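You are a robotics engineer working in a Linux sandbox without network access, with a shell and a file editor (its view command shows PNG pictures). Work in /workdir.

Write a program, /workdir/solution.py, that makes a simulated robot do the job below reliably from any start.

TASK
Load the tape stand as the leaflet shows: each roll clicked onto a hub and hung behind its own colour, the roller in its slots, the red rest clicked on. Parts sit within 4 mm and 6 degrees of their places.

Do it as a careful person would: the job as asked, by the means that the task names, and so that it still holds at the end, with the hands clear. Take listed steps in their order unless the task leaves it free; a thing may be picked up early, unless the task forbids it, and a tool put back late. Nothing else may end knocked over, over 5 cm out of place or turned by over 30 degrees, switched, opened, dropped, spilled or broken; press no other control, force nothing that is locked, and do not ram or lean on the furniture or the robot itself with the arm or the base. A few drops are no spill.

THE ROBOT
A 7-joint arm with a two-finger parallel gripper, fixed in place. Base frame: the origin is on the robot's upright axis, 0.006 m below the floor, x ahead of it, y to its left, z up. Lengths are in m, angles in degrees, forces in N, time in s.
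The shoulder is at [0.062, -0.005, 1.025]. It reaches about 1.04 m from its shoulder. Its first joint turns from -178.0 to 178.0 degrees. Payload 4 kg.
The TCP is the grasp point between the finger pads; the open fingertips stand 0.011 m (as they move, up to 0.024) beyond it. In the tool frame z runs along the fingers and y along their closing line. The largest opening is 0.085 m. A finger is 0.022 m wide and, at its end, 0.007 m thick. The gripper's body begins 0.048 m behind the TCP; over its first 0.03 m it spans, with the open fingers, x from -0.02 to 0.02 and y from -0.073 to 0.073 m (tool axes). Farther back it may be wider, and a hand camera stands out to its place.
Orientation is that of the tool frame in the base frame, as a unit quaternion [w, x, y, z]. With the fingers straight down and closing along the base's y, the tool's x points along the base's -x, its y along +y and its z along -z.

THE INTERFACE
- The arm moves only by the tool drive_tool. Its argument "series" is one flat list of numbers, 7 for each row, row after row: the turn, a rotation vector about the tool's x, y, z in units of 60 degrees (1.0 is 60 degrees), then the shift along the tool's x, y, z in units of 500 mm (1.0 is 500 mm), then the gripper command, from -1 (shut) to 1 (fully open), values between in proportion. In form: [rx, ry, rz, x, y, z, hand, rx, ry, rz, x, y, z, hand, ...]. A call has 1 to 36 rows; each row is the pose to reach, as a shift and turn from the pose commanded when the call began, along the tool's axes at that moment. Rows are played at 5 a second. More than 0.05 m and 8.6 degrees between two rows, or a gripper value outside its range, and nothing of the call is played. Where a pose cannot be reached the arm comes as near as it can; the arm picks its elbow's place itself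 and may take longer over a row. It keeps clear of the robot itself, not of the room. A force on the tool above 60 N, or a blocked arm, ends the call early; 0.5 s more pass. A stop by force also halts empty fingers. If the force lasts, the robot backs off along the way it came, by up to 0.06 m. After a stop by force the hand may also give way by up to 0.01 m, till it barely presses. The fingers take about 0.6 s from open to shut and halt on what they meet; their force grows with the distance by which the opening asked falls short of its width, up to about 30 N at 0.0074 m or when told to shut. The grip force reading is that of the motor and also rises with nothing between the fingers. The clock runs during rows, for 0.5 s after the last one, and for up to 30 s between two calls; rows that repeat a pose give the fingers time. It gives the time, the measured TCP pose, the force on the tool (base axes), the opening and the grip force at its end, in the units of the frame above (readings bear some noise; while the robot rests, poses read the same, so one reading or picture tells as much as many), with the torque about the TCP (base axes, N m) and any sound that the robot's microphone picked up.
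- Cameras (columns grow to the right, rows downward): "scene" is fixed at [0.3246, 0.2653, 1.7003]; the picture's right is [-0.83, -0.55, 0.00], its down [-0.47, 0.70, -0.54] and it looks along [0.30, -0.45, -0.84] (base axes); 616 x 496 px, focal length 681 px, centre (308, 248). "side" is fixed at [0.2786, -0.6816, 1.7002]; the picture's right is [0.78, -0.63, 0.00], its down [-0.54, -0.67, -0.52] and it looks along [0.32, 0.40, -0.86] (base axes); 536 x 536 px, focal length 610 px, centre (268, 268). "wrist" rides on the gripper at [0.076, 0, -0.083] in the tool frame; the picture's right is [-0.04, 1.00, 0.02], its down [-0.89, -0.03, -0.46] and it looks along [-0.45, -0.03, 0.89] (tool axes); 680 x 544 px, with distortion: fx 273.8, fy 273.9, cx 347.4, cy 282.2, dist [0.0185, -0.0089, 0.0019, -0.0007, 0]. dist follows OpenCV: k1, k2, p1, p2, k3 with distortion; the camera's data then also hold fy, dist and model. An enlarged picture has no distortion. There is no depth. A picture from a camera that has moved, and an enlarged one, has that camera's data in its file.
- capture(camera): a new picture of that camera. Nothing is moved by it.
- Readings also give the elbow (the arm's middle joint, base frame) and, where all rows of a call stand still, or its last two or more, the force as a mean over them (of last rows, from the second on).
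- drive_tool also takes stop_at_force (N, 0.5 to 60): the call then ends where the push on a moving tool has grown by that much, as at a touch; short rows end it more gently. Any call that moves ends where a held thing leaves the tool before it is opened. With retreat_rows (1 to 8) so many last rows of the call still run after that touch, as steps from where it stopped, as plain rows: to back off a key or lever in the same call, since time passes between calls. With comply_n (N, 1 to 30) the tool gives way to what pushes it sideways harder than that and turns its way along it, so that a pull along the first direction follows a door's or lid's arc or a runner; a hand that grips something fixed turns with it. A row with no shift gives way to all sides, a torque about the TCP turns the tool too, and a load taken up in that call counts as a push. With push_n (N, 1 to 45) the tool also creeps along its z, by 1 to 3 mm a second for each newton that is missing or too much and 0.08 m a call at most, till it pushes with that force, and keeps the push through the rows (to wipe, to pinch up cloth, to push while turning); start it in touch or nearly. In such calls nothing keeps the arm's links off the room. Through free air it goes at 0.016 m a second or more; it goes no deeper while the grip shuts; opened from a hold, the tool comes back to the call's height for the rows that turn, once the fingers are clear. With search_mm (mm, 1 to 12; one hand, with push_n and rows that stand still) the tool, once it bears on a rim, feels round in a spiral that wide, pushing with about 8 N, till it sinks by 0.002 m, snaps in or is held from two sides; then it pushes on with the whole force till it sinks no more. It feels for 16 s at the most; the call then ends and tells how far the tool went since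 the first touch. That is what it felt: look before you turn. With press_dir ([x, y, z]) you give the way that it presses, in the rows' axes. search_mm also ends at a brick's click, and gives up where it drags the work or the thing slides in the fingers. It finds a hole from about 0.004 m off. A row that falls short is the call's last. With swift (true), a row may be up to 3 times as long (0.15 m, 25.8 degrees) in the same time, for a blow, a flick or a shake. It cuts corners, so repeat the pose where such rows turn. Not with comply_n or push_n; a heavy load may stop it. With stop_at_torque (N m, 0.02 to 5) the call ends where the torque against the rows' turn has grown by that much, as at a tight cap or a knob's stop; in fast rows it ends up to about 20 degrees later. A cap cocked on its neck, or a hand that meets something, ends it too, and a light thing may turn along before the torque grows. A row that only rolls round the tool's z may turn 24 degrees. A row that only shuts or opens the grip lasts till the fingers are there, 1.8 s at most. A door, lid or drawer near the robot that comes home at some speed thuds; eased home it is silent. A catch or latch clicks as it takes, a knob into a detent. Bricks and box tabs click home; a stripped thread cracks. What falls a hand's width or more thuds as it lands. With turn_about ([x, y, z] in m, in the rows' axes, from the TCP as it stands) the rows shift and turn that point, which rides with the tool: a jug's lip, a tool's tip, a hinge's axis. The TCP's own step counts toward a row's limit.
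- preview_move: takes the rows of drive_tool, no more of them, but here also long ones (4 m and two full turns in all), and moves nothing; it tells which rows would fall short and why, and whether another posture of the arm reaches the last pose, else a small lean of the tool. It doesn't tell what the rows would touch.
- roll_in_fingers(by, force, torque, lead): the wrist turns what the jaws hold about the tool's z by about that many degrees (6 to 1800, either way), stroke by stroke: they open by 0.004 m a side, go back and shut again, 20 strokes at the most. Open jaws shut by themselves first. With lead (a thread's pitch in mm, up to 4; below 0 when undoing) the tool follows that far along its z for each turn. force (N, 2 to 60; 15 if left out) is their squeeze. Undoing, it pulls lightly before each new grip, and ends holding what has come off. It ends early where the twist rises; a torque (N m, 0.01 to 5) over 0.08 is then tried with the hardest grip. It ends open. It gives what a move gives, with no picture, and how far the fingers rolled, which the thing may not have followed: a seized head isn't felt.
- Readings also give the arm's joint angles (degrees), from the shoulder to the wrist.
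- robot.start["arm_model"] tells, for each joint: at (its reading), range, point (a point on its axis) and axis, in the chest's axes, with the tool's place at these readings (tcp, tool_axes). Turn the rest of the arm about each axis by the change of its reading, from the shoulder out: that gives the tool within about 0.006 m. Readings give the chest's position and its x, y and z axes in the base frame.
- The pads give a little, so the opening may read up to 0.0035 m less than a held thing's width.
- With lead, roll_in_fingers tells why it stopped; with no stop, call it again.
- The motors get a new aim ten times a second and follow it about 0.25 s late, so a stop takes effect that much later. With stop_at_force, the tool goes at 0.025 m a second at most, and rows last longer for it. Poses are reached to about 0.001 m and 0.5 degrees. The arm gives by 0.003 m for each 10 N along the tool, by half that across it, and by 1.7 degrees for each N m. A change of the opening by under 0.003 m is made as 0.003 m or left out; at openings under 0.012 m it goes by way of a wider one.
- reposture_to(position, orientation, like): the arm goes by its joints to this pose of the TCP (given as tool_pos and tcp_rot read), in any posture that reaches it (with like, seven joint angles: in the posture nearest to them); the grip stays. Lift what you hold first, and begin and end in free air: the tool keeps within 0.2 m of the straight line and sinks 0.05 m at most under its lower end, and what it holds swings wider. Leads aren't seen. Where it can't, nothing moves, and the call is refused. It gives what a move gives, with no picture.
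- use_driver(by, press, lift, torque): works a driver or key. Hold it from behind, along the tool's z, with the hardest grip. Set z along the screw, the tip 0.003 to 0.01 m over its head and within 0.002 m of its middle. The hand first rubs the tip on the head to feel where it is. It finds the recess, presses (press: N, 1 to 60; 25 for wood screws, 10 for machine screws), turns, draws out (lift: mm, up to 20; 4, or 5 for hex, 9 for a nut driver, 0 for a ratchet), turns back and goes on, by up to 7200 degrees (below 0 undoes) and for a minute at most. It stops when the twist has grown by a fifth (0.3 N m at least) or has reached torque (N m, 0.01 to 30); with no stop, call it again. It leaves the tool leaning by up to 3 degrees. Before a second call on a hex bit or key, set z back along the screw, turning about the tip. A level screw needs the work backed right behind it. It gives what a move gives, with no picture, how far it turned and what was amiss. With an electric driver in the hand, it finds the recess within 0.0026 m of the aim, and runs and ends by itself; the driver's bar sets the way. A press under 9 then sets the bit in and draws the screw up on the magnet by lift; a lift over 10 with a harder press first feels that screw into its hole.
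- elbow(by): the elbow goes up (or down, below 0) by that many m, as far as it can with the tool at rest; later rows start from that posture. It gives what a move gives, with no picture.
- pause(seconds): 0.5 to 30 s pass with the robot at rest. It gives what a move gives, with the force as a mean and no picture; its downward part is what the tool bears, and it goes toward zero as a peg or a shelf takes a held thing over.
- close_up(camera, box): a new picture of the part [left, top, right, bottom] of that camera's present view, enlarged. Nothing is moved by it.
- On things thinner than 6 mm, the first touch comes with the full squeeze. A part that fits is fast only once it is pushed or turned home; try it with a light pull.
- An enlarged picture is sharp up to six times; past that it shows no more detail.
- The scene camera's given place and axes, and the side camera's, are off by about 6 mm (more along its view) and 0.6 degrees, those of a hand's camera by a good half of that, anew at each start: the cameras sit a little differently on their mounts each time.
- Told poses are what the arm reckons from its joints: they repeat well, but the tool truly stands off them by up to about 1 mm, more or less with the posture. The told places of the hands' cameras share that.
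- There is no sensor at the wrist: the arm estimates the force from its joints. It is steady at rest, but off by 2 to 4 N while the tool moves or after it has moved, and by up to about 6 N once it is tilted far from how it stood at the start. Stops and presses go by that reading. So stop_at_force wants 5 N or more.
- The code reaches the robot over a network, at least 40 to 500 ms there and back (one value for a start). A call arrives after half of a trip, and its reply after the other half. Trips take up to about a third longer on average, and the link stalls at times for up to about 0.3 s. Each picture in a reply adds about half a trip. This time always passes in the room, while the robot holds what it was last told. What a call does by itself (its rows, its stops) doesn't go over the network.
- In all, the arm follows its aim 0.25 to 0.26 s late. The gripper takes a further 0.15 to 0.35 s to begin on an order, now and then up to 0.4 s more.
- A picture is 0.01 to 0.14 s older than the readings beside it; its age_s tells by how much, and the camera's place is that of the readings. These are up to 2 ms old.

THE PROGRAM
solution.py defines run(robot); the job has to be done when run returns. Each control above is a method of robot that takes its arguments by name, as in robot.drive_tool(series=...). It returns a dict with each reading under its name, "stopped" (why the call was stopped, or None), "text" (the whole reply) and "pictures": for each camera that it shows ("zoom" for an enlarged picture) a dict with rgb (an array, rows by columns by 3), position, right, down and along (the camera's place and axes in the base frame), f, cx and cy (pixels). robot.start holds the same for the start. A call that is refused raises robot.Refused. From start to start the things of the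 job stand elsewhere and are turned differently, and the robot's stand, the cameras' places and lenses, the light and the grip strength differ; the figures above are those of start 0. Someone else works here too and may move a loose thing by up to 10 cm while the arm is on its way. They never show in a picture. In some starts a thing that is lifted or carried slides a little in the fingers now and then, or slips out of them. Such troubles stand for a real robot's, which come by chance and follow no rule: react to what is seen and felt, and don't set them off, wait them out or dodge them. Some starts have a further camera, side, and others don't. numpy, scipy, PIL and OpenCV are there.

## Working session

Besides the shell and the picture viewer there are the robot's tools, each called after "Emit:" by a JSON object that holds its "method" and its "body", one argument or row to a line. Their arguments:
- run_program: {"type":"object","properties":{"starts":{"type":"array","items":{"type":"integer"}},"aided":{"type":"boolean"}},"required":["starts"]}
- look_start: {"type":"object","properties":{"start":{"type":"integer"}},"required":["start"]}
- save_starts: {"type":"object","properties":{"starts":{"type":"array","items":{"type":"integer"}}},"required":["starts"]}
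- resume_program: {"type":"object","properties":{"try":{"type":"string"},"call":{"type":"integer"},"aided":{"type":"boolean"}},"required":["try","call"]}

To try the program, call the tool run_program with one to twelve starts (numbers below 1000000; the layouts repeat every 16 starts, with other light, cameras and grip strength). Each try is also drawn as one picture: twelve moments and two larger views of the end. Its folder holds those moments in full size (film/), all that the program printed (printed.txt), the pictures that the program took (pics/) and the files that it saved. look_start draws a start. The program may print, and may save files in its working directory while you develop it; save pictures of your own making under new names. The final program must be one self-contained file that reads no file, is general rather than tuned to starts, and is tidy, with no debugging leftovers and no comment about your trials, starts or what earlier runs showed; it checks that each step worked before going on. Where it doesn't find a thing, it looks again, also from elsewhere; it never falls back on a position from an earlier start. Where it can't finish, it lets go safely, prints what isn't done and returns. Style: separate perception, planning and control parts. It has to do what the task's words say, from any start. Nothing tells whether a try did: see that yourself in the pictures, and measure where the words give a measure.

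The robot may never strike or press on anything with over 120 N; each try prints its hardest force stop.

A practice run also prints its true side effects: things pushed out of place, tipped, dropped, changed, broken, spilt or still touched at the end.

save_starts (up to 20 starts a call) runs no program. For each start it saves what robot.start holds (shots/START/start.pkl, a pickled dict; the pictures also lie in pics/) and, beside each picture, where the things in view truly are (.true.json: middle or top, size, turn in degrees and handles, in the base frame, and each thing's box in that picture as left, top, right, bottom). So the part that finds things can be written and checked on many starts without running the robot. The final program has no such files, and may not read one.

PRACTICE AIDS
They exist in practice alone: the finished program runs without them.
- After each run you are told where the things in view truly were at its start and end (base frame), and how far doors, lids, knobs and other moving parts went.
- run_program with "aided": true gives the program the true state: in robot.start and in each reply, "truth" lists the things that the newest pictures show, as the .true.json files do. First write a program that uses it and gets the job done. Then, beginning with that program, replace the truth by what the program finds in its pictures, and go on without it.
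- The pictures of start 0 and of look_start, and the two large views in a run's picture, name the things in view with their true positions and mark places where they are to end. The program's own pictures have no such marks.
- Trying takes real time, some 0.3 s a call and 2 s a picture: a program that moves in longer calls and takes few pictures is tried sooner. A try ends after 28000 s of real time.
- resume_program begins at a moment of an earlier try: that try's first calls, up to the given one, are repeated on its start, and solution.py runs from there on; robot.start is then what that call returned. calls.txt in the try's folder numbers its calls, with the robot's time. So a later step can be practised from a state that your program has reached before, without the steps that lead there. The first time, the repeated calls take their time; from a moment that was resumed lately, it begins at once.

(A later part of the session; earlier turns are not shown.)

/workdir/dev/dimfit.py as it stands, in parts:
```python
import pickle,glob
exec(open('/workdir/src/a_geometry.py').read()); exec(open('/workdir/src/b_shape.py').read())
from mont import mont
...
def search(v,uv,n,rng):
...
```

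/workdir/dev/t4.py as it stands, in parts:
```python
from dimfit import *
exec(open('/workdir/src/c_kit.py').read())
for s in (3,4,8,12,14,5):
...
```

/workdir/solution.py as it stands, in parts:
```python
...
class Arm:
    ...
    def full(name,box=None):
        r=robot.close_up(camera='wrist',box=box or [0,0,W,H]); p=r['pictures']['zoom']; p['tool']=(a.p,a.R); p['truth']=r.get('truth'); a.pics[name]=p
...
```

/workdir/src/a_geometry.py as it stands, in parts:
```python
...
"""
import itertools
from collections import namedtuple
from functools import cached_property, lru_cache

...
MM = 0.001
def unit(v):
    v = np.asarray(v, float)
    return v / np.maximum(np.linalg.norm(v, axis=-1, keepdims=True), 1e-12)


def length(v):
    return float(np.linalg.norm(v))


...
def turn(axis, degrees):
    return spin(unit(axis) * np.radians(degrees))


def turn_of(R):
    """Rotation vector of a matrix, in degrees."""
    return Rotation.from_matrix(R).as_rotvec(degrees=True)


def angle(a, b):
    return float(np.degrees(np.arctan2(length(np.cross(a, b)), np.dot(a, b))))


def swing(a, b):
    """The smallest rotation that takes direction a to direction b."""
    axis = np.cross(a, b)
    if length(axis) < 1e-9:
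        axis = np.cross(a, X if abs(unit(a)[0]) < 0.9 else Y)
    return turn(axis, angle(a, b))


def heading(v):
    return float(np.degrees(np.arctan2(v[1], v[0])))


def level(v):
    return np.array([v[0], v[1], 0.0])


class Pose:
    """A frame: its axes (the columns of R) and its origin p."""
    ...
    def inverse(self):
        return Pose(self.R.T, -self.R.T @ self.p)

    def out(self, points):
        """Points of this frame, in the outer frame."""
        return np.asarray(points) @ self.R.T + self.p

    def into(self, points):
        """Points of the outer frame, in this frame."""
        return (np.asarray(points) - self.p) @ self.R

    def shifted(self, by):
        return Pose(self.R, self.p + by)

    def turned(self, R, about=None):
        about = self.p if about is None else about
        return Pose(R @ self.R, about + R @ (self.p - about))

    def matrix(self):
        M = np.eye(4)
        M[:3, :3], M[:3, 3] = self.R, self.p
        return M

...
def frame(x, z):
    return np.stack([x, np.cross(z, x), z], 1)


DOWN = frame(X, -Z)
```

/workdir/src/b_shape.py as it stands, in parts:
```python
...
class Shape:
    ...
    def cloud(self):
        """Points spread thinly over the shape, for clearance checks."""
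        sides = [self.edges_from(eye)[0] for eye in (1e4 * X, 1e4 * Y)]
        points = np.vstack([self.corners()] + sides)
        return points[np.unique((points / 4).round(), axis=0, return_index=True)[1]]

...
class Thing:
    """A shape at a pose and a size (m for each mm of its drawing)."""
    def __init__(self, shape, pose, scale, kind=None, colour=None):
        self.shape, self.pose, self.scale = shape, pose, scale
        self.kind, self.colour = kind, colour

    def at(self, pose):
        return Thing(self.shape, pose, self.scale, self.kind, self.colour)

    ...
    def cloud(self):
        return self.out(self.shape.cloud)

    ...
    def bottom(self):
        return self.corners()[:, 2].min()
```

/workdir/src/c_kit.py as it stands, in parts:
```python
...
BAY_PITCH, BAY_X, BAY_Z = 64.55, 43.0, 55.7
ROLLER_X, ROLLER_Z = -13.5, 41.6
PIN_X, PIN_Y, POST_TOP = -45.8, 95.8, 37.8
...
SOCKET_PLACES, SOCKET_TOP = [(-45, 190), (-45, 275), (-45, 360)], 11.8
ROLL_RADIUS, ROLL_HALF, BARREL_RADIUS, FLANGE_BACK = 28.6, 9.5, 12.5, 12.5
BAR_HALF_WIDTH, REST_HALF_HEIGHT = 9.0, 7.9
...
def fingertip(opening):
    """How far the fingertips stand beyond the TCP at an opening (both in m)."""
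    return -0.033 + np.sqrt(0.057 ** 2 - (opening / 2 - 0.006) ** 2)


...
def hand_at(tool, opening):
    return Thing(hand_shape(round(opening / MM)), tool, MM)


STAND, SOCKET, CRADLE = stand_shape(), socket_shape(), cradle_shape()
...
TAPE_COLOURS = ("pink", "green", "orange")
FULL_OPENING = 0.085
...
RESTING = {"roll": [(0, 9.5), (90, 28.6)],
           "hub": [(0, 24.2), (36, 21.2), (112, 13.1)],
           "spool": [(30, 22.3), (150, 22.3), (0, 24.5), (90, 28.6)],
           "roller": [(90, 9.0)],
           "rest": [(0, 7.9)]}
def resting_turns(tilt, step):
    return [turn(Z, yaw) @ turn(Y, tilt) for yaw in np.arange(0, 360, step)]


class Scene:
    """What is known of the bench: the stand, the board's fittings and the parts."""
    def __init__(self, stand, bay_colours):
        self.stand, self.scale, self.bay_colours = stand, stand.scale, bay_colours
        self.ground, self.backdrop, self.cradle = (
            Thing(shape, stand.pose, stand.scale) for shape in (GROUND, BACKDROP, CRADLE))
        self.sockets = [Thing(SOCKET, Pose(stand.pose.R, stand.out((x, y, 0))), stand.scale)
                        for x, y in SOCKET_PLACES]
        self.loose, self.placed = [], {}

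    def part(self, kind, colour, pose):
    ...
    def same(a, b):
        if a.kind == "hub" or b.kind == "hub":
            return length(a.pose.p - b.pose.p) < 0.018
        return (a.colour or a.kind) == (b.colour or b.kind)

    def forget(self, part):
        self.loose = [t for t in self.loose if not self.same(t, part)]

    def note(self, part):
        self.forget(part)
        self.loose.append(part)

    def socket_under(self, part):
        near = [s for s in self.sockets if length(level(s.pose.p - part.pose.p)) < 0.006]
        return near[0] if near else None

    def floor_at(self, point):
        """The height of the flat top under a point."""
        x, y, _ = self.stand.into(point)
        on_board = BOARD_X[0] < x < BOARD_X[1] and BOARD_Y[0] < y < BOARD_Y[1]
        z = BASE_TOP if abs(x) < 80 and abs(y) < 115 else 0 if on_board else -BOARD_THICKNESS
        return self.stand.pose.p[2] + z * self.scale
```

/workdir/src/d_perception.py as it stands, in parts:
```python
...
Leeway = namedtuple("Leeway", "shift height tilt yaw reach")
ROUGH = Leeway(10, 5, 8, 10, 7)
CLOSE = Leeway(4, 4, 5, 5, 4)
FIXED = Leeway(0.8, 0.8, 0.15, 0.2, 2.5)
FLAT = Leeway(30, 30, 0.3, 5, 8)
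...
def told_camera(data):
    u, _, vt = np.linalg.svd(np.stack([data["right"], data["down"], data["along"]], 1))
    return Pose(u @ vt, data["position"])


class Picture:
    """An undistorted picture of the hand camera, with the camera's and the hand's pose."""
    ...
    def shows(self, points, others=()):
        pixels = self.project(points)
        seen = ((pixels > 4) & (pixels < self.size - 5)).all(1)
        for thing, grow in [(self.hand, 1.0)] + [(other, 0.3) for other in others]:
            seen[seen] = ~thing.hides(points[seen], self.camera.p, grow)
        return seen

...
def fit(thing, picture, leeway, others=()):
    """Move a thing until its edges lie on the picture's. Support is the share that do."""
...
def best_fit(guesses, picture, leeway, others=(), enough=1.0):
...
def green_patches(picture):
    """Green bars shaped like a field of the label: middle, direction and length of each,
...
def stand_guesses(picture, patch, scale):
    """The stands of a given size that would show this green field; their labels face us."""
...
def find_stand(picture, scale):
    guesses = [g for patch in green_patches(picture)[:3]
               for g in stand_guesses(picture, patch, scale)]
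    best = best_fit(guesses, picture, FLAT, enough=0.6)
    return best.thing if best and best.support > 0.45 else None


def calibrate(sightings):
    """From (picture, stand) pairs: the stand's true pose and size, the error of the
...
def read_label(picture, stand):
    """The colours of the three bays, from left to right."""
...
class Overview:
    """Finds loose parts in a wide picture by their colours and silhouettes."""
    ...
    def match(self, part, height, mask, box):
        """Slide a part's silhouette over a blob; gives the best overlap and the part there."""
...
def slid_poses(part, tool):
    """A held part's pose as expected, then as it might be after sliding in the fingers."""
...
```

```bash
cd /workdir && cat dev/lib.py dev/mont.py dev/common.py dev/reach.py dev/t5.py; cat dev/e3.py; ls runs/006_start1 runs/006_start1/pics | head -60
```

```text
import glob,pickle,time,sys
for f in sorted(glob.glob('/workdir/src/[a-z]_*.py')): exec(compile(open(f).read(),f,'exec'))
from mont import mont
np.set_printoptions(precision=4,suppress=True,linewidth=170)
def overlay(pic,things,others=()):
    im=(pic.rgb*255).astype(np.uint8).copy()
    for t in things:
        for a in visible_edges(t,pic,others)[1]: cv2.circle(im,tuple((a*16).astype(int)),12,(0,255,255),-1,cv2.LINE_AA,4)
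    return im
def tool_of(r): q=r['tcp_rot']; return Pose(Rotation.from_quat([*q[1:],q[0]]).as_matrix(),r['tool_pos'])
import pickle,numpy as np,sys,glob,cv2
from PIL import Image
def mont(ims,f='/tmp/a.png',cols=2,w=680,h=544):
    out=[]
    for im in ims:
        k=min(w/im.shape[1],h/im.shape[0]); r=cv2.resize(im,None,fx=k,fy=k,interpolation=cv2.INTER_AREA) if abs(k-1)>0.01 else im
        o=np.zeros((h,w,3),np.uint8); r=r[:h,:w]; o[:r.shape[0],:r.shape[1]]=r; out.append(o)
    while len(out)%cols: out.append(np.zeros((h,w,3),np.uint8))
    Image.fromarray(np.vstack([np.hstack(out[i:i+cols]) for i in range(0,len(out),cols)])).save(f)
if __name__=='__main__':
    P=pickle.load(open(glob.glob(f'/workdir/runs/{sys.argv[1]}*/pics.pkl')[0],'rb'))
    n=sys.argv[3:]
    if len(n)<=4: mont([P[k]['rgb'] for k in n],sys.argv[2])
    else: mont([P[k]['rgb'] for k in n],sys.argv[2],3,500,400)
import numpy as np, pickle
from scipy.spatial.transform import Rotation as Rot, Slerp
np.set_printoptions(precision=4,suppress=True,linewidth=160)
def quat_to_R(q): return Rot.from_quat([q[1],q[2],q[3],q[0]]).as_matrix()
def R_to_quat(R):
    q=Rot.from_matrix(R).as_quat(); return [float(q[3]),float(q[0]),float(q[1]),float(q[2])]
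def Rz(d): return Rot.from_euler('z',d,degrees=True).as_matrix()
def Ry(d): return Rot.from_euler('y',d,degrees=True).as_matrix()
def Rx(d): return Rot.from_euler('x',d,degrees=True).as_matrix()
DOWN=np.diag([1.,-1,-1])
def ori(yaw,tilt=0):
    "camera towards azimuth yaw; tilt>0: fingers swing towards the camera side (camera on top)"
    return Rz(yaw)@Ry(-tilt)@DOWN
def project(pic,P):
    d=np.atleast_2d(P)-np.array(pic['position'])
    x=d@np.array(pic['right']);y=d@np.array(pic['down']);z=d@np.array(pic['along'])
    x=x/z;y=y/z
    if 'dist' in pic:
        k1,k2,p1,p2,k3=pic['dist']; r2=x*x+y*y; k=1+k1*r2+k2*r2**2+k3*r2**3
        x,y=x*k+2*p1*x*y+p2*(r2+2*x*x), y*k+p1*(r2+2*y*y)+2*p2*x*y
    return np.stack([pic['cx']+pic['f']*x,pic['cy']+pic.get('fy',pic['f'])*y],-1)
class Arm:
    def __init__(s,robot):
        s.r=robot; s.g=1.0; s.upd(robot.start); s.pics={}
    def upd(s,r):
        s.last=r; s.p=np.array(r['tool_pos']); s.R=quat_to_R(r['tcp_rot']); return r
    def rows(s,p,R,g,step=0.045,turn=8):
        d=s.R.T@(np.array(p)-s.p); rv=Rot.from_matrix(s.R.T@R).as_rotvec(degrees=True)
        n=max(1,int(np.ceil(max(np.linalg.norm(d)/step,np.linalg.norm(rv)/turn))))
        assert n<=36
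        rows=[]
        for i in range(1,n+1): rows+=list(rv*i/n/60)+list(d*i/n/.5)+[g]
        return [float(x) for x in rows]
    def move(s,p,R=None,step=0.045,turn=8,hold=0,**kw):
        R=s.R if R is None else R
        rows=s.rows(p,R,s.g,step,turn); rows+=rows[-7:]*hold
        r=s.upd(s.r.drive_tool(series=rows,**kw))
        if not kw and np.linalg.norm(s.p-p)>0.003 or r['stopped']: print('MOVE',s.p-p,r['stopped'],s.extra())
        return r
    def grip(s,w):
        s.g=float(np.clip(w/0.085*2-1,-1,1))
        return s.upd(s.r.drive_tool(series=[0,0,0,0,0,0,s.g]))
    def extra(s):
        return [l for l in s.last['text'].split('\n') if not l.startswith(('t:','tool_pos','tcp_rot','contact_f','wrist_t','grip_','joint','elbow','chest'))]
    def log(s,m):
        r=s.last; print(m,'t',r['t'],s.p,'F',r['contact_force'],'T',r['wrist_torque'],'w',r['grip_width'],r['grip_force'],s.extra())
    def repost(s,p,R,like=None):
        kw={} if like is None else {'like':[float(x) for x in like]}
        return s.upd(s.r.reposture_to(position=[float(x) for x in p],orientation=R_to_quat(R),**kw))
    def cap(s,name,cam='wrist'):
        r=s.r.capture(camera=cam); p=r['pictures'][cam]; p['tool']=(s.p,s.R); p['truth']=r.get('truth'); s.pics[name]=p; return p
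    def cu(s,name,P,half,cam='wrist',ref=None):
        ref=ref or s.cap(name+'_w',cam)
        u,v=project(ref,P)[0]; H,W=ref['rgb'].shape[:2]; hv=half*H/W
        u=np.clip(u,half,W-half);v=np.clip(v,hv,H-hv)
        r=s.r.close_up(camera=cam,box=[int(u-half),int(v-hv),int(u+half),int(v+hv)])
        p=r['pictures']['zoom'];p['tool']=(s.p,s.R); s.pics[name]=p; return p
    def save(s): pickle.dump(s.pics,open('pics.pkl','wb'))
def find(T,n): return [t for t in T if n in t['name']]
import json
exec(open('/workdir/src/a_geometry.py').read())
DOWN=np.diag([1.,-1,-1])
def ik(R,p):
    w=p-R[:,2]*0.3096-np.array([0.06,0,1.025]); d=length(w); a,b=0.4208,0.3143
    if d>a+b: return None
    q4=np.degrees(np.arccos(np.clip((d*d-a*a-b*b)/(2*a*b),-1,1))); q1=heading(w)
    q2=angle(w,Z)-np.degrees(np.arctan2(b*np.sin(np.radians(q4)),a+b*np.cos(np.radians(q4))))
    e=Rotation.from_matrix((turn(Z,q1)@turn(Y,q2+q4)).T@R@turn(Z,180)).as_euler('ZYZ',degrees=True)
    return np.array([q1,q2,0,q4,-e[0],e[1],-e[2]])
def ok(R,p):
    q=ik(R,p); return q is not None and 25<q[3]<140 and 12<q[5]<110 and abs(q[6])<165
def things(s):
    seen={}
    for c in ['scene','side']:
        for t in json.load(open(f'../shots/{s}/pics/000_{c}.true.json'))['things']: seen[(t['name'],tuple(t['centre']))]=t
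    return list(seen.values())
if __name__=='__main__':
  for s in range(16):
    T=things(s); rl=[t for t in T if 'roller' in t['name']][0]; k=rl['size'][2]/200; Rs=turn(Z,rl['yaw']); st=Pose(Rs,rl['centre']-Rs@np.array([-55,-280,15])*k)
    out=[]
    for th in (45,55,65):
        row=[]
        for y in (65,0,-65):
            b=[b for b in range(0,90,5) if all(ok(R:=Rs@turn(Y,-b)@turn(Z,-90)@turn(Y,90-th)@DOWN,st.out(np.array([43,y,56])*k)-0.008*R[:,2]+h*Z) for h in (0,0.04))]
            row.append(b[0] if b else None)
        out.append(row)
    def lean(p):
        p=np.array(p); return [b for b in range(0,90,5) if all(ok(turn(Z,heading(p-[.06,0,0]))@turn(Y,-b)@DOWN,p+h*Z) for h in (0.01,0.06))][:1]
    print(s,st.p.round(2),out,'rolls',[lean(t['centre'])[0] for t in T if 'marking' in t['name']],'roller',lean(rl['centre']),'rest',lean([t for t in T if 'rest' in t['name']][0]['centre']),'pins',[lean(st.out(np.array([-46,y,56])*k))[0] for y in (96,0,-96)])
from lib import *
for s in (3,4,8,12,14,5):
    D=pickle.load(open(f'../runs/007_start{s}/pics.pkl','rb')); T=D['start']['truth']
    br=tool_of(D['start']).inverse()@told_camera(D['start']['pictures']['wrist'])
    S=[]; t0=time.time(); sup=[]
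    for k in ('out','s0','s1','s2','s3'):
        p=Picture(D[k],br,Pose(),0.085); st=find_stand(p,0.00096)
        if st is None: sup.append((None,len(green_patches(p)))); continue
        f=fit(st,p,CLOSE); sup.append((round(f.support,2),len(green_patches(p)))); S.append((p,f.thing))
    stand,cor,worst=calibrate(S)
    print(s,sup,stand.pose.p,round(stand.scale*1e3,4),cor.p*1e3,round(worst,2),read_label(*S[1]),round(time.time()-t0,1))
    sc=Scene(stand,None)
    for k in ('left','right'):
        t0=time.time(); o=Overview(Picture(D[k],br,cor,0.085),sc); out=[]
        for kind,c in [('roll',c) for c in TAPE_COLOURS]+[('hub',None),('roller',None),('rest',None)]:
            for ov,parts in o.find(kind,c):
                e=min(length(parts[0].pose.p-t['centre']) for t in T if (c or kind) in t['name'])
                out.append(f"{c or kind} {ov:.2f} e{e*1e3:.0f} t{angle(parts[0].pose.z,Z):.0f}")
        print('   ',k,'; '.join(out),round(time.time()-t0,1))
def run(robot):
    a=Arm(robot)
    T=robot.start['truth']
    c=np.array([.54668,-.3372,.8504]); yaw=-9.25; Z=Rz(yaw); k=0.000986
    S=lambda x,y,z: c+Z@np.array([x,y,z])*k
    roll=np.array(find(T,'orange')[0]['centre'])+[0,-0.0005,0]; hub=np.array([.5593,.0222,c[2]])
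    up=np.array([0,0,1.])
    a.repost(roll+0.15*up,ori(yaw),[0,30,0,70,0,80,0])
    a.grip(0.075)
    a.move(roll+0.04*up); 
    a.move(roll+0.014*up,step=0.01); a.log('at roll')
    a.grip(0); a.log('gripped')
    a.move(a.p+0.06*up); a.log('lifted'); a.cu('inhand',a.p-0.005*up,110)
    a.move(hub+0.075*up,ori(yaw),hold=2); a.move(hub+0.075*up,ori(yaw)); a.log('above'); a.cu('above',a.p-0.005*up,110)
    a.move(hub+0.02*up,stop_at_force=6); a.log('touch')
    for i in range(6):
        a.upd(robot.drive_tool(series=[0,0,0,0,0,0.004,-1]*3)); a.log('push')
        if a.last['contact_force'][2]>40: break
    print(find(a.cap('pressed')['truth'],'orange'))
    a.upd(robot.drive_tool(series=[0,0,0,0,0,-0.016,-1]*3)); a.log('relax')
    a.grip(0.08); a.log('open')
    a.move(a.p+0.08*up)
    R=ori(yaw-90,60); cen=hub+0.0247*up
    a.move(cen-R[:,2]*0.06+0.03*up,R); print(a.last['joint angles'])
    a.cu('pre',cen,80)
    a.move(cen-R[:,2]*0.008,R,step=0.02); a.log('around')
    a.grip(0); a.log('gripped')
    a.move(a.p+0.03*up,step=0.005); a.log('lifted'); a.cu('asm',a.p+a.R[:,2]*0.008,100); print(find(a.pics['asm_w']['truth'],'orange'),find(a.pics['asm_w']['truth'],'hub'))
    a.move(a.p+0.07*up)
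    R2=ori(yaw-90,-30); tgt=S(43,-65,56)
    a.move(tgt-R2[:,2]*0.008+0.08*up,R2); print(a.last['joint angles'])
    a.move(tgt-R2[:,2]*0.008+0.04*up,R2); a.move(tgt-R2[:,2]*0.008+0.04*up,R2); a.log('over slot')
    a.cu('hang',a.p+a.R[:,2]*0.008-0.02*up,160);print(find(a.pics['hang_w']['truth'],'orange'),tgt)
    a.move(tgt-R2[:,2]*0.008-0.005*up,R2,stop_at_force=6); a.log('touch'); print(a.p+a.R[:,2]*0.008-tgt)
    a.cu('hang2',a.p+a.R[:,2]*0.008-0.01*up,160); a.cu('hang3',a.p,70,'side')
    a.grip(0.075); a.log('open')
    a.move(a.p-a.R[:,2]*0.06); a.cu('hung',tgt,100)
    print(find(a.pics['hung_w']['truth'],'orange'),tgt)
    a.move(a.p+0.05*up)
    rl=np.array(find(T,'roller')[0]['centre']); rs=np.array(find(T,'rest')[0]['centre'])
    cam=np.array([0.076,0,-0.083])
    def view(name,target,azim,elev,dist,half=None):
        R=ori(azim,-(90-elev)+8)
        C=target+dist*Rz(azim)@[np.cos(np.radians(elev)),0,np.sin(np.radians(elev))]
        a.move(C-R@cam,R,hold=2)
        a.cu(name,target,half)
        print(name,a.p,a.last['joint angles'])
    view('r0',rl,-20,120,0.2,150)
    view('r1',rl,-80,125,0.2,150)
    view('b0',rs,-30,135,0.22,150)
    view('b1',rs,-70,130,0.22,150)
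    a.save()
runs/006_start1:
calls.txt
film
film.png
pics
pics.pkl
printed.txt
solution.py

runs/006_start1/pics:
000_scene.json
000_scene.png
000_side.json
000_side.png
000_wrist.json
000_wrist.png
009_wrist.json
009_wrist.png
010_zoom.json
010_zoom.png
013_wrist.json
013_wrist.png
014_zoom.json
014_zoom.png
024_wrist.json
024_wrist.png
030_wrist.json
030_wrist.png
031_zoom.json
031_zoom.png
036_wrist.json
036_wrist.png
037_zoom.json
037_zoom.png
044_wrist.json
044_wrist.png
045_zoom.json
045_zoom.png
047_wrist.json
047_wrist.png
048_zoom.json
048_zoom.png
049_side.json
049_side.png
050_zoom.json
050_zoom.png
053_wrist.json
053_wrist.png
055_zoom.json
055_zoom.png
059_wrist.json
059_wrist.png
060_zoom.json
060_zoom.png
062_wrist.json
062_wrist.png
063_zoom.json
063_zoom.png
066_wrist.json
066_wrist.png
```

View /workdir/start0/pics/000_scene.png

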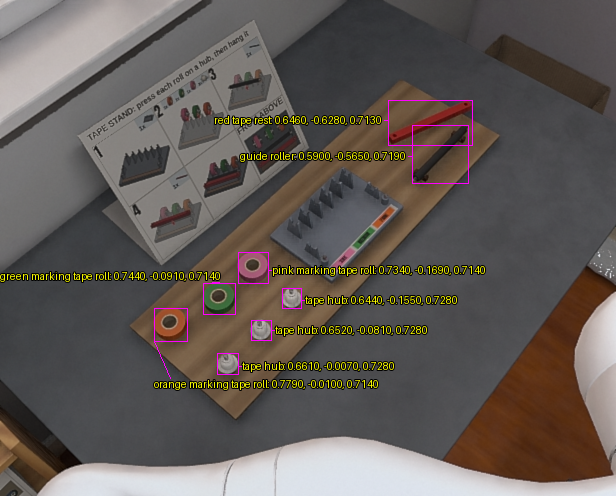

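View /workdir/start0/pics/000_side.png

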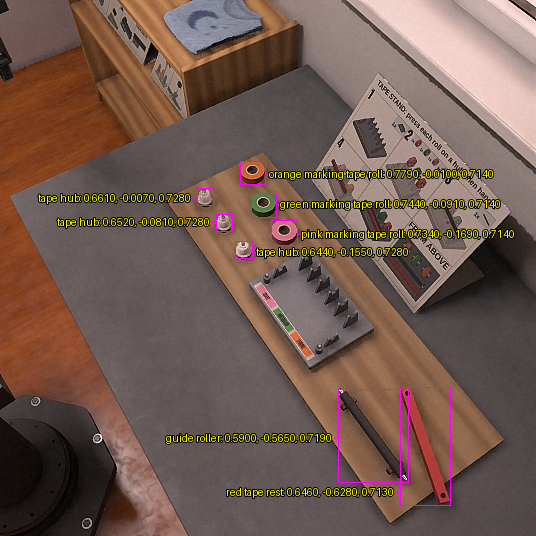

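```bash
cd /workdir/dev && python mont.py 006_start1 /tmp/a.png above_w above pre_w asm hang_w hang && python - <<'E'
import json,glob
for s in range(16):
    seen={}
    for c in ['scene','side']:
        try:
            for t in json.load(open(f'../shots/{s}/pics/000_{c}.true.json'))['things']: seen[(t['name'],tuple(t['centre']))]=t
        except FileNotFoundError: pass
    print(s,' | '.join(f"{t['name'].split()[0][:4] if 'hub' not in t['name'] else 'hub'} {t['centre'][0]:.2f},{t['centre'][1]:.2f}"+(f",{t['centre'][2]:.2f} y{t['yaw']:.0f}" if 'rest' in t['name'] or 'roller' in t['name'] else '') for t in seen.values()))
E
```

```text
0 hub 0.64,-0.15 | hub 0.65,-0.08 | hub 0.66,-0.01 | guid 0.59,-0.56,0.72 y-6 | pink 0.73,-0.17 | gree 0.74,-0.09 | oran 0.78,-0.01 | red 0.65,-0.63,0.71 y63
1 hub 0.53,-0.14 | hub 0.55,-0.06 | hub 0.56,0.02 | guid 0.45,-0.60,0.86 y-9 | pink 0.62,-0.15 | gree 0.66,-0.09 | oran 0.68,0.03 | red 0.56,-0.65,0.86 y-97 | tape 0.55,-0.34 | tape 0.56,-0.34
2 hub 0.57,0.07 | hub 0.56,0.16 | hub 0.56,0.24 | guid 0.60,-0.39,0.86 y4 | pink 0.69,0.07 | gree 0.68,0.18 | oran 0.66,0.26 | red 0.70,-0.44,0.85 y103 | tape 0.63,-0.11 | tape 0.64,-0.11
3 hub 0.59,-0.04 | hub 0.57,0.07 | hub 0.59,0.11 | guid 0.57,-0.45,0.74 y-1 | pink 0.70,-0.06 | gree 0.68,0.04 | oran 0.69,0.12 | red 0.68,-0.48,0.73 y-131
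4 hub 0.64,-0.11 | hub 0.65,-0.03 | hub 0.65,0.06 | guid 0.62,-0.60,0.76 y-2 | pink 0.76,0.05 | gree 0.75,-0.04 | oran 0.76,-0.11 | red 0.74,-0.67,0.75 y-103
5 hub 0.61,0.16 | hub 0.59,0.24 | hub 0.58,0.33 | guid 0.69,-0.32,0.86 y11 | pink 0.71,0.19 | gree 0.71,0.36 | oran 0.70,0.26 | red 0.82,-0.40,0.85 y129 | tape 0.69,-0.03 | tape 0.70,-0.02
6 hub 0.54,0.08 | hub 0.54,0.15 | hub 0.53,0.23 | guid 0.57,-0.35,0.69 y6 | pink 0.66,0.24 | gree 0.66,0.10 | oran 0.63,0.17 | red 0.66,-0.38,0.68 y-119 | tape 0.60,-0.09 | tape 0.61,-0.09
7 hub 0.60,0.05 | hub 0.61,0.13 | hub 0.61,0.22 | guid 0.56,-0.42,0.78 y-4 | pink 0.72,0.11 | gree 0.74,0.22 | oran 0.71,0.03 | red 0.69,-0.43,0.77 y103 | tape 0.64,-0.15 | tape 0.65,-0.15
8 hub 0.61,-0.08 | hub 0.61,0.01 | hub 0.60,0.10 | guid 0.61,-0.57,0.86 y2 | pink 0.72,0.02 | gree 0.72,0.10 | oran 0.72,-0.08 | red 0.73,-0.63,0.86 y99
9 hub 0.65,-0.08 | hub 0.66,-0.01 | hub 0.67,0.07 | guid 0.59,-0.50,0.75 y-7 | pink 0.75,0.07 | gree 0.76,-0.11 | oran 0.77,-0.01 | red 0.69,-0.51,0.74 y46 | tape 0.67,-0.26 | tape 0.68,-0.26
10 hub 0.62,0.17 | hub 0.61,0.25 | hub 0.60,0.33 | guid 0.69,-0.26,0.78 y10 | pink 0.71,0.26 | gree 0.69,0.35 | oran 0.75,0.19 | red 0.78,-0.27,0.77 y69
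11 hub 0.60,-0.16 | hub 0.61,-0.07 | hub 0.62,0.01 | guid 0.51,-0.62,0.85 y-9 | pink 0.75,-0.02 | gree 0.71,-0.11 | oran 0.71,-0.20 | red 0.58,-0.71,0.84 y29
12 hub 0.65,0.07 | hub 0.61,0.17 | hub 0.61,0.25 | guid 0.65,-0.36,0.84 y5 | pink 0.73,0.27 | gree 0.75,0.12 | oran 0.72,0.20 | red 0.77,-0.41,0.83 y44
13 hub 0.57,-0.18 | hub 0.59,-0.11 | hub 0.60,-0.04 | guid 0.48,-0.59,0.68 y-12 | pink 0.66,-0.19 | gree 0.69,-0.04 | oran 0.68,-0.12 | red 0.57,-0.60,0.68 y-98 | tape 0.58,-0.36 | tape 0.59,-0.36
14 hub 0.60,0.00 | hub 0.61,0.09 | hub 0.61,0.18 | guid 0.56,-0.47,0.77 y-4 | pink 0.72,0.07 | gree 0.71,-0.02 | oran 0.71,0.18 | red 0.66,-0.55,0.77 y-138 | tape 0.64,-0.19 | tape 0.65,-0.19
15 hub 0.58,0.10 | hub 0.56,0.18 | hub 0.55,0.27 | guid 0.63,-0.37,0.77 y8 | pink 0.71,0.10 | gree 0.70,0.20 | oran 0.65,0.31 | red 0.80,-0.36,0.76 y-30
```

View /tmp/a.png

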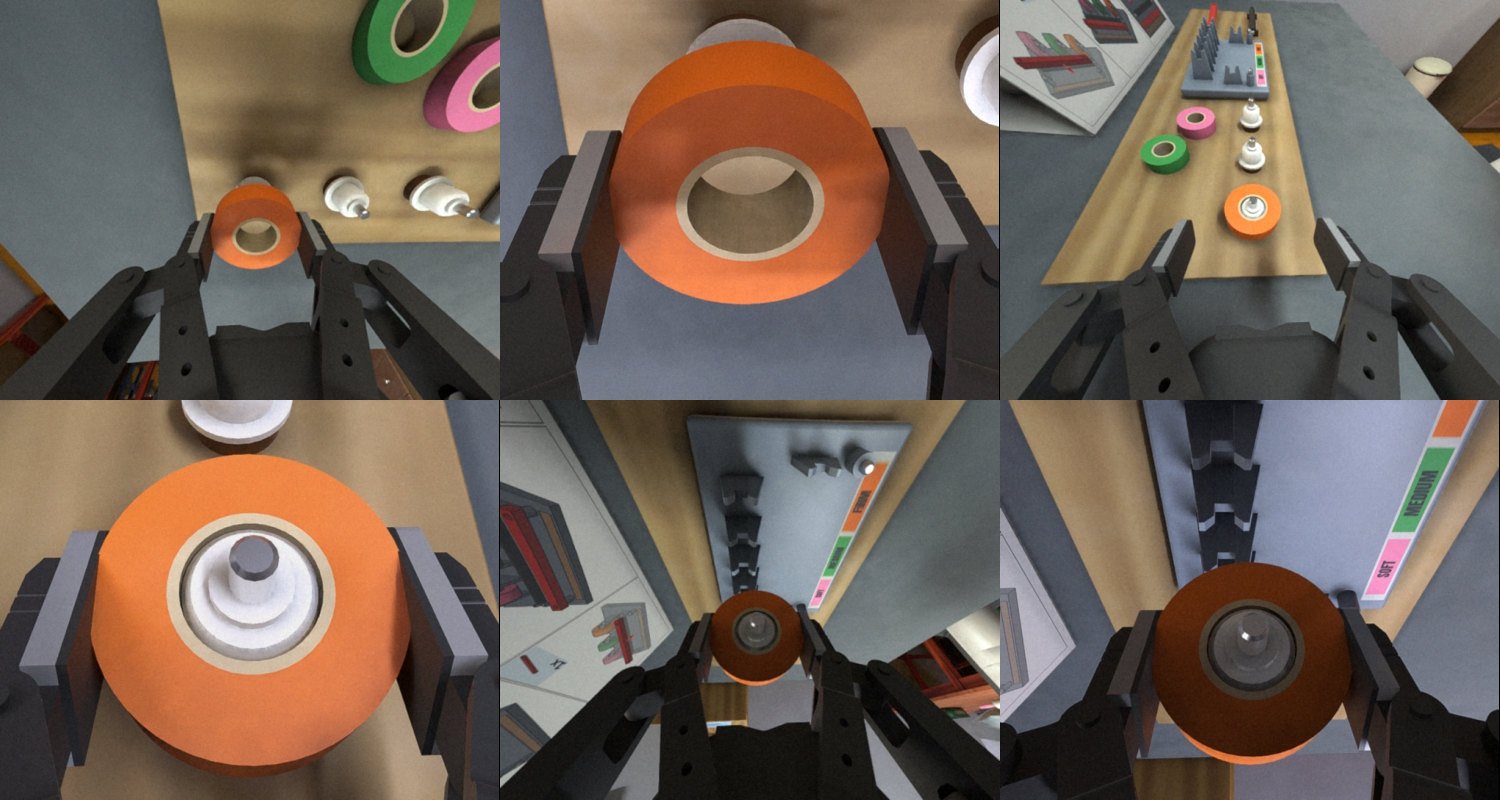

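```bash
cd /workdir && df -h . | tail -1 && cat > src/e_planning.py <<'E'


# ======================================================================================
# Planning
# ======================================================================================

# ---- The arm's reach, with the elbow upright ----

SHOULDER = np.array([0.06, 0, 1.025])
UPPER_ARM, FOREARM, WRIST_TO_TCP = 0.4208, 0.3143, 0.3096

# For some joints: the lowest angle used, the comfortable range, and the highest angle used.
JOINT_RANGES = {3: (16, 42, 120, 140), 4: (-160, -120, 120, 160),
                5: (12, 30, 98, 113), 6: (-163, -125, 125, 163)}


def joints_for(tools):
    """The joint angles for each of some tool poses, given as matrices."""
    tools = np.reshape(tools, (-1, 4, 4))
    wrist = tools[:, :3, 3] - WRIST_TO_TCP * tools[:, :3, 2] - SHOULDER
    span = np.linalg.norm(wrist, axis=1)
    bend = np.arccos(np.clip((span ** 2 - UPPER_ARM ** 2 - FOREARM ** 2)
                             / (2 * UPPER_ARM * FOREARM), -1, 1))
    pan = np.arctan2(wrist[:, 1], wrist[:, 0])
    pitch = np.arccos(wrist[:, 2] / span) - np.arctan2(FOREARM * np.sin(bend),
                                                       UPPER_ARM + FOREARM * np.cos(bend))
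    forearm = Rotation.from_euler("ZY", np.c_[pan, pitch + bend])
    W = forearm.inv().as_matrix() @ tools[:, :3, :3] @ turn(Z, 180)
    return np.degrees(np.c_[pan, pitch, 0 * pan, bend, -np.arctan2(W[:, 1, 2], W[:, 0, 2]),
                            np.arccos(np.clip(W[:, 2, 2], -1, 1)),
                            -np.arctan2(W[:, 2, 1], -W[:, 2, 0])])


def tool_for(q):
    upper = turn(Z, q[0]) @ turn(Y, q[1])
    lower = upper @ turn(Z, -q[2]) @ turn(Y, q[3])
    R = lower @ turn(Z, -q[4]) @ turn(Y, q[5]) @ turn(Z, 180 - q[6])
    return Pose(R, SHOULDER + (UPPER_ARM * upper + FOREARM * lower + WRIST_TO_TCP * R) @ Z)


def strain(tools, shift=0):
    """The cost of each tool pose: none in the joints' middle ranges, infinite out of reach."""
    tools = np.array(tools).reshape(-1, 4, 4)
    tools[:, :3, 3] += shift
    q, cost = joints_for(tools), 0
    for joint, (lowest, low, high, highest) in JOINT_RANGES.items():
        excess = np.maximum((low - q[:, joint]) / (low - lowest),
                            (q[:, joint] - high) / (highest - high))
        cost = cost + np.where(excess < 1, np.maximum(excess, 0) ** 2, np.inf)
    return cost


# ---- Room for the hand ----

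APPROACH, HOVER, LIFT = 0.055, 0.045, 0.03


class Room:
    """Tells how much room there is among the known things, leaving out one loose part."""

    def __init__(self, scene, but=None):
        self.scene = scene
        self.cloud = np.vstack([thing.cloud() for thing in scene.things(but)])

    def around(self, thing):
        corners = thing.corners()
        near = ((self.cloud > corners.min(0) - 0.03) & (self.cloud < corners.max(0) + 0.03)).all(1)
        return min(thing.distance(self.cloud[near]).min(initial=0.03),
                   self.scene.backdrop.distance(corners).min())

    def under(self, hand):
        """The hand's room over the ground, less a margin that grows away from the fingertips."""
        margin = 0.04 * MM * np.maximum(-hand.shape.corners()[:, 2], 0)
        return (self.scene.ground.distance(hand.corners()) - margin).min()

    def crowding(self, tool, width, opening):
        """The cost of the hand's coming in along its fingers and closing on a width."""
        hands = [hand_at(tool, width)] + [hand_at(tool.shifted(-back * tool.z), opening)
                                          for back in (0, 0.015, 0.035, APPROACH)]
        if min(self.under(hand) for hand in hands[:2]) < 0.001:
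            return np.inf
        gap = 0.008
        for hand in hands:
            gap = min(gap, self.around(hand))
            if gap < 0.001:
                return np.inf
        return ((0.008 - gap) / 0.005) ** 2


def raised(room, tool, load, height):
    """The pose lifted till the hand and its load are over a height, and drawn back
    toward the robot as far as its reach and the leaflet ask."""
    things = carried(tool, load)
    lift = max(0, height - min(thing.bottom() for thing in things))
    inward = unit(level(SHOULDER - tool.p + WRIST_TO_TCP * tool.z))
    shifts = lift * Z + np.outer(np.linspace(0, lift, 9), inward)
    costs = strain([tool.matrix()] * len(shifts), shifts) + np.linspace(0, 2, 9)
    return tool.shifted(shifts[costs.argmin()])


def carried(tool, load):
    """The hand at a pose, and the load that it holds there."""
    return [hand_at(tool, 0.07)] + ([load.at(tool @ load.pose)] if load else [])


def plan_route(scene, start, goal, load):
    """Postures to pass by the joints, from above the start to above the goal."""
    room, board = Room(scene), scene.stand.pose.p[2]

    def is_clear(a, b):
        steps = 2 + int(abs(b - a).max() / 4 + abs(b - a)[:4].max() / 1.5)
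        return all(thing.bottom() > board + 0.045 and room.around(thing) > 0.014
                   for q in np.linspace(a, b, steps) for thing in carried(tool_for(q), load))

    for height in board + np.array([0.06, 0.08, 0.1, 0.12, 0.15, 0.19, 0.24]):
        a, b = joints_for([raised(room, end, load, height).matrix() for end in (start, goal)])
        middle = tool_for((a + b) / 2)
        detours = [joints_for(raised(room, middle.shifted(-back * X), load, height).matrix())[0]
                   for back in (0, 0.06, 0.14)]
        for route in [[a, b]] + [[a, via, b] for via in detours]:
            if all(is_clear(*leg) for leg in zip(route, route[1:])):
                return route
    return None


def plan_view(scene, bracket, point, distance, twist=0, slant=0):
    """A tool pose from which the camera sees a point past the fingers."""
    room, tools, costs = Room(scene), [], []
    outward = turn(Z, heading(point - SHOULDER))
    for lean, roll in itertools.product(range(-20, 66, 5), range(-120, 121, 15)):
        sight = outward @ turn(Y, -lean)
        R = sight @ turn(Z, roll) @ turn(Y, -10) @ DOWN
        tools.append(Pose(R, point + distance * sight @ Z - R @ bracket.p))
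        costs.append(((lean - slant) / 25) ** 2 + ((roll - twist) / 40) ** 2)
    costs = costs + strain([tool.matrix() for tool in tools])
    for i in np.argsort(costs)[:np.isfinite(costs).sum()]:
        hand = hand_at(tools[i], FULL_OPENING)
        if min(room.around(hand), room.under(hand)) > 0.018:
            return tools[i]
    return None


# ---- Grips ----

Hold = namedtuple("Hold", "hand width cost")  # hand: the tool's pose in the part's frame
Stance = namedtuple("Stance", "cost tool opening hold")


def hand_across(width, lean, lowest=None, along=0):
    """The tool closed along y on a width, leaning about y, its fingertips down to a level."""
    sine, cosine = abs(np.sin(np.radians(lean))), np.cos(np.radians(lean))
    past = 0.007 + 0.004 * sine ** 2
    height = 0 if lowest is None else lowest + past * cosine + 0.011 * sine
    R = turn(Y, -lean) @ DOWN
    return Pose(R, (along, 0, height) - (fingertip(width) - past) * R[:, 2])


def holds(kind, scale):
    """The ways to hold a kind of part."""
    if kind in ("roller", "rest"):
        width = 2 * BAR_HALF_WIDTH * scale
        axes, depth = {"roller": (turn(Y, 90), BAR_HALF_WIDTH),
                       "rest": (turn(Z, 90), REST_HALF_HEIGHT)}[kind]
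        # A bar is best held a little toward the camera, which then sees that end of it.
        return [Hold(Pose(axes) @ hand_across(width, lean, 0.0022 - depth * scale, along * scale),
                     width, ((along - 20) / 35) ** 2 + ((lean - 10) / 60) ** 2)
                for lean in range(-10, 61, 10) for along in (-80, -60, -40, -20, 0, 20, 40, 65)
                if along + 2 * lean >= 20]
    width = 2 * scale * (BARREL_RADIUS if kind == "hub" else ROLL_RADIUS)
    if kind == "spool":
        return [Hold(hand_across(width, side * lean), width, 0)
                for lean in (50, 55, 60, 65, 70, 80, 90, 100, 110, 120, 130) for side in (1, -1)]
    return [Hold(hand_across(width, lean, 0.0025 - ROLL_HALF * scale), width, (lean / 40) ** 2)
            for lean in (-45, -30, -20, -10, 0, 10, 20, 30, 45, 60, 68)]


@lru_cache(maxsize=None)
def symmetries(kind):
    """The turns that leave a kind of part as it is, as matrices."""
    step = {"roll": 15, "hub": 15, "spool": 5, "roller": 5, "rest": 180}[kind]
    flips = (0,) if kind in ("hub", "spool") else (0, 180)
    return np.array([Pose(turn(Y, flip) @ turn(Z, degrees)).matrix()
                     for flip in flips for degrees in range(0, 360, step)])


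def stances(kind, poses, hold, rise, near=None, skews=(0,)):
    """The tool poses in reach that have a hold on a part at one of some poses, best first.
    With a skew, the jaws come down askew of a bar and turn it as they close."""
    square = np.array([pose.matrix() for pose in poses])[:, None] @ symmetries(kind)
    square = (square @ hold.hand.matrix()).reshape(-1, 4, 4)
    square = square[square[:, 2, 2] < -0.3]
    found = []
    for skew in skews if len(square) else ():
        tools = square.copy()
        tools[:, :3, :3] = turn(Z, skew) @ square[:, :3, :3]
        tools[:, :3, 3] += 0.012 * (square - tools)[:, :3, 2]
        costs = np.max([strain(tools, shift) for shift in
                        (0, rise * Z, -APPROACH * tools[:, :3, 2])], axis=0)
        costs += 2 * (1 + tools[:, 2, 2]) + 2 * tools[:, 2, 1] ** 2 + abs(skew) / 10
        costs += 0.1 * (1 - tools[:, 0, 0])
        if near is not None:
            costs += 2 * np.linalg.norm(tools[:, :3, :3] - near.R, axis=(1, 2))
        slant = np.radians(abs(skew))
        across = hold.width / np.cos(slant) + 0.032 * np.tan(slant)
        for i in np.flatnonzero(np.isfinite(costs)):
            tool = Pose(tools[i, :3, :3], tools[i, :3, 3])
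            found += [Stance(costs[i] + extra, tool, min(across + play, FULL_OPENING), hold)
                      for play, extra in ((0.014, 0), (0.007, 0.7))]
    return sorted(found, key=lambda stance: stance.cost)


def roomiest(room, options, part=None):
    """The best of some stances once their crowding counts. A part to be picked up
    needs room to swing in line with the jaws."""
    best = Stance(np.inf, None, None, None)
    for stance in options:
        if stance.cost >= best.cost:
            break
        cost = stance.cost + room.crowding(stance.tool, stance.hold.width, stance.opening)
        if cost < best.cost and (part is None or swings_freely(room, part, stance)):
            best = stance._replace(cost=cost)
    return best


def swings_freely(room, part, stance):
    if part.kind != "rest":
        return True
    gripped = stance.tool @ stance.hold.hand.inverse()
    skew = (heading(gripped.y) - heading(part.pose.y) + 90) % 180 - 90
    pads = stance.tool.out((0, 0, 0.012))
    return all(room.around(part.at(part.pose.turned(turn(Z, degrees), pads))) > 0.002
               for degrees in np.linspace(0, skew, 1 + round(abs(skew) / 5))[1:])


def plan_grip(scene, part, targets):
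    """The stance in which to take a part so that it can be put at one of some poses."""
    room, options = Room(scene, part), []
    skews = (0, 15, -15, 30, -30, 45, -45) if part.kind == "rest" else (0,)
    for hold in holds(part.kind, part.scale):
        picks = stances(part.kind, [part.pose], hold, LIFT, skews=skews)
        places = stances(part.kind, targets, hold, HOVER) if picks else []
        if places:
            options.append((hold.cost + picks[0].cost + places[0].cost, hold, picks, places))
    best, lowest = None, np.inf
    for bound, hold, picks, places in sorted(options, key=lambda option: option[0]):
        if bound >= lowest:
            break
        pick = roomiest(room, picks, part)
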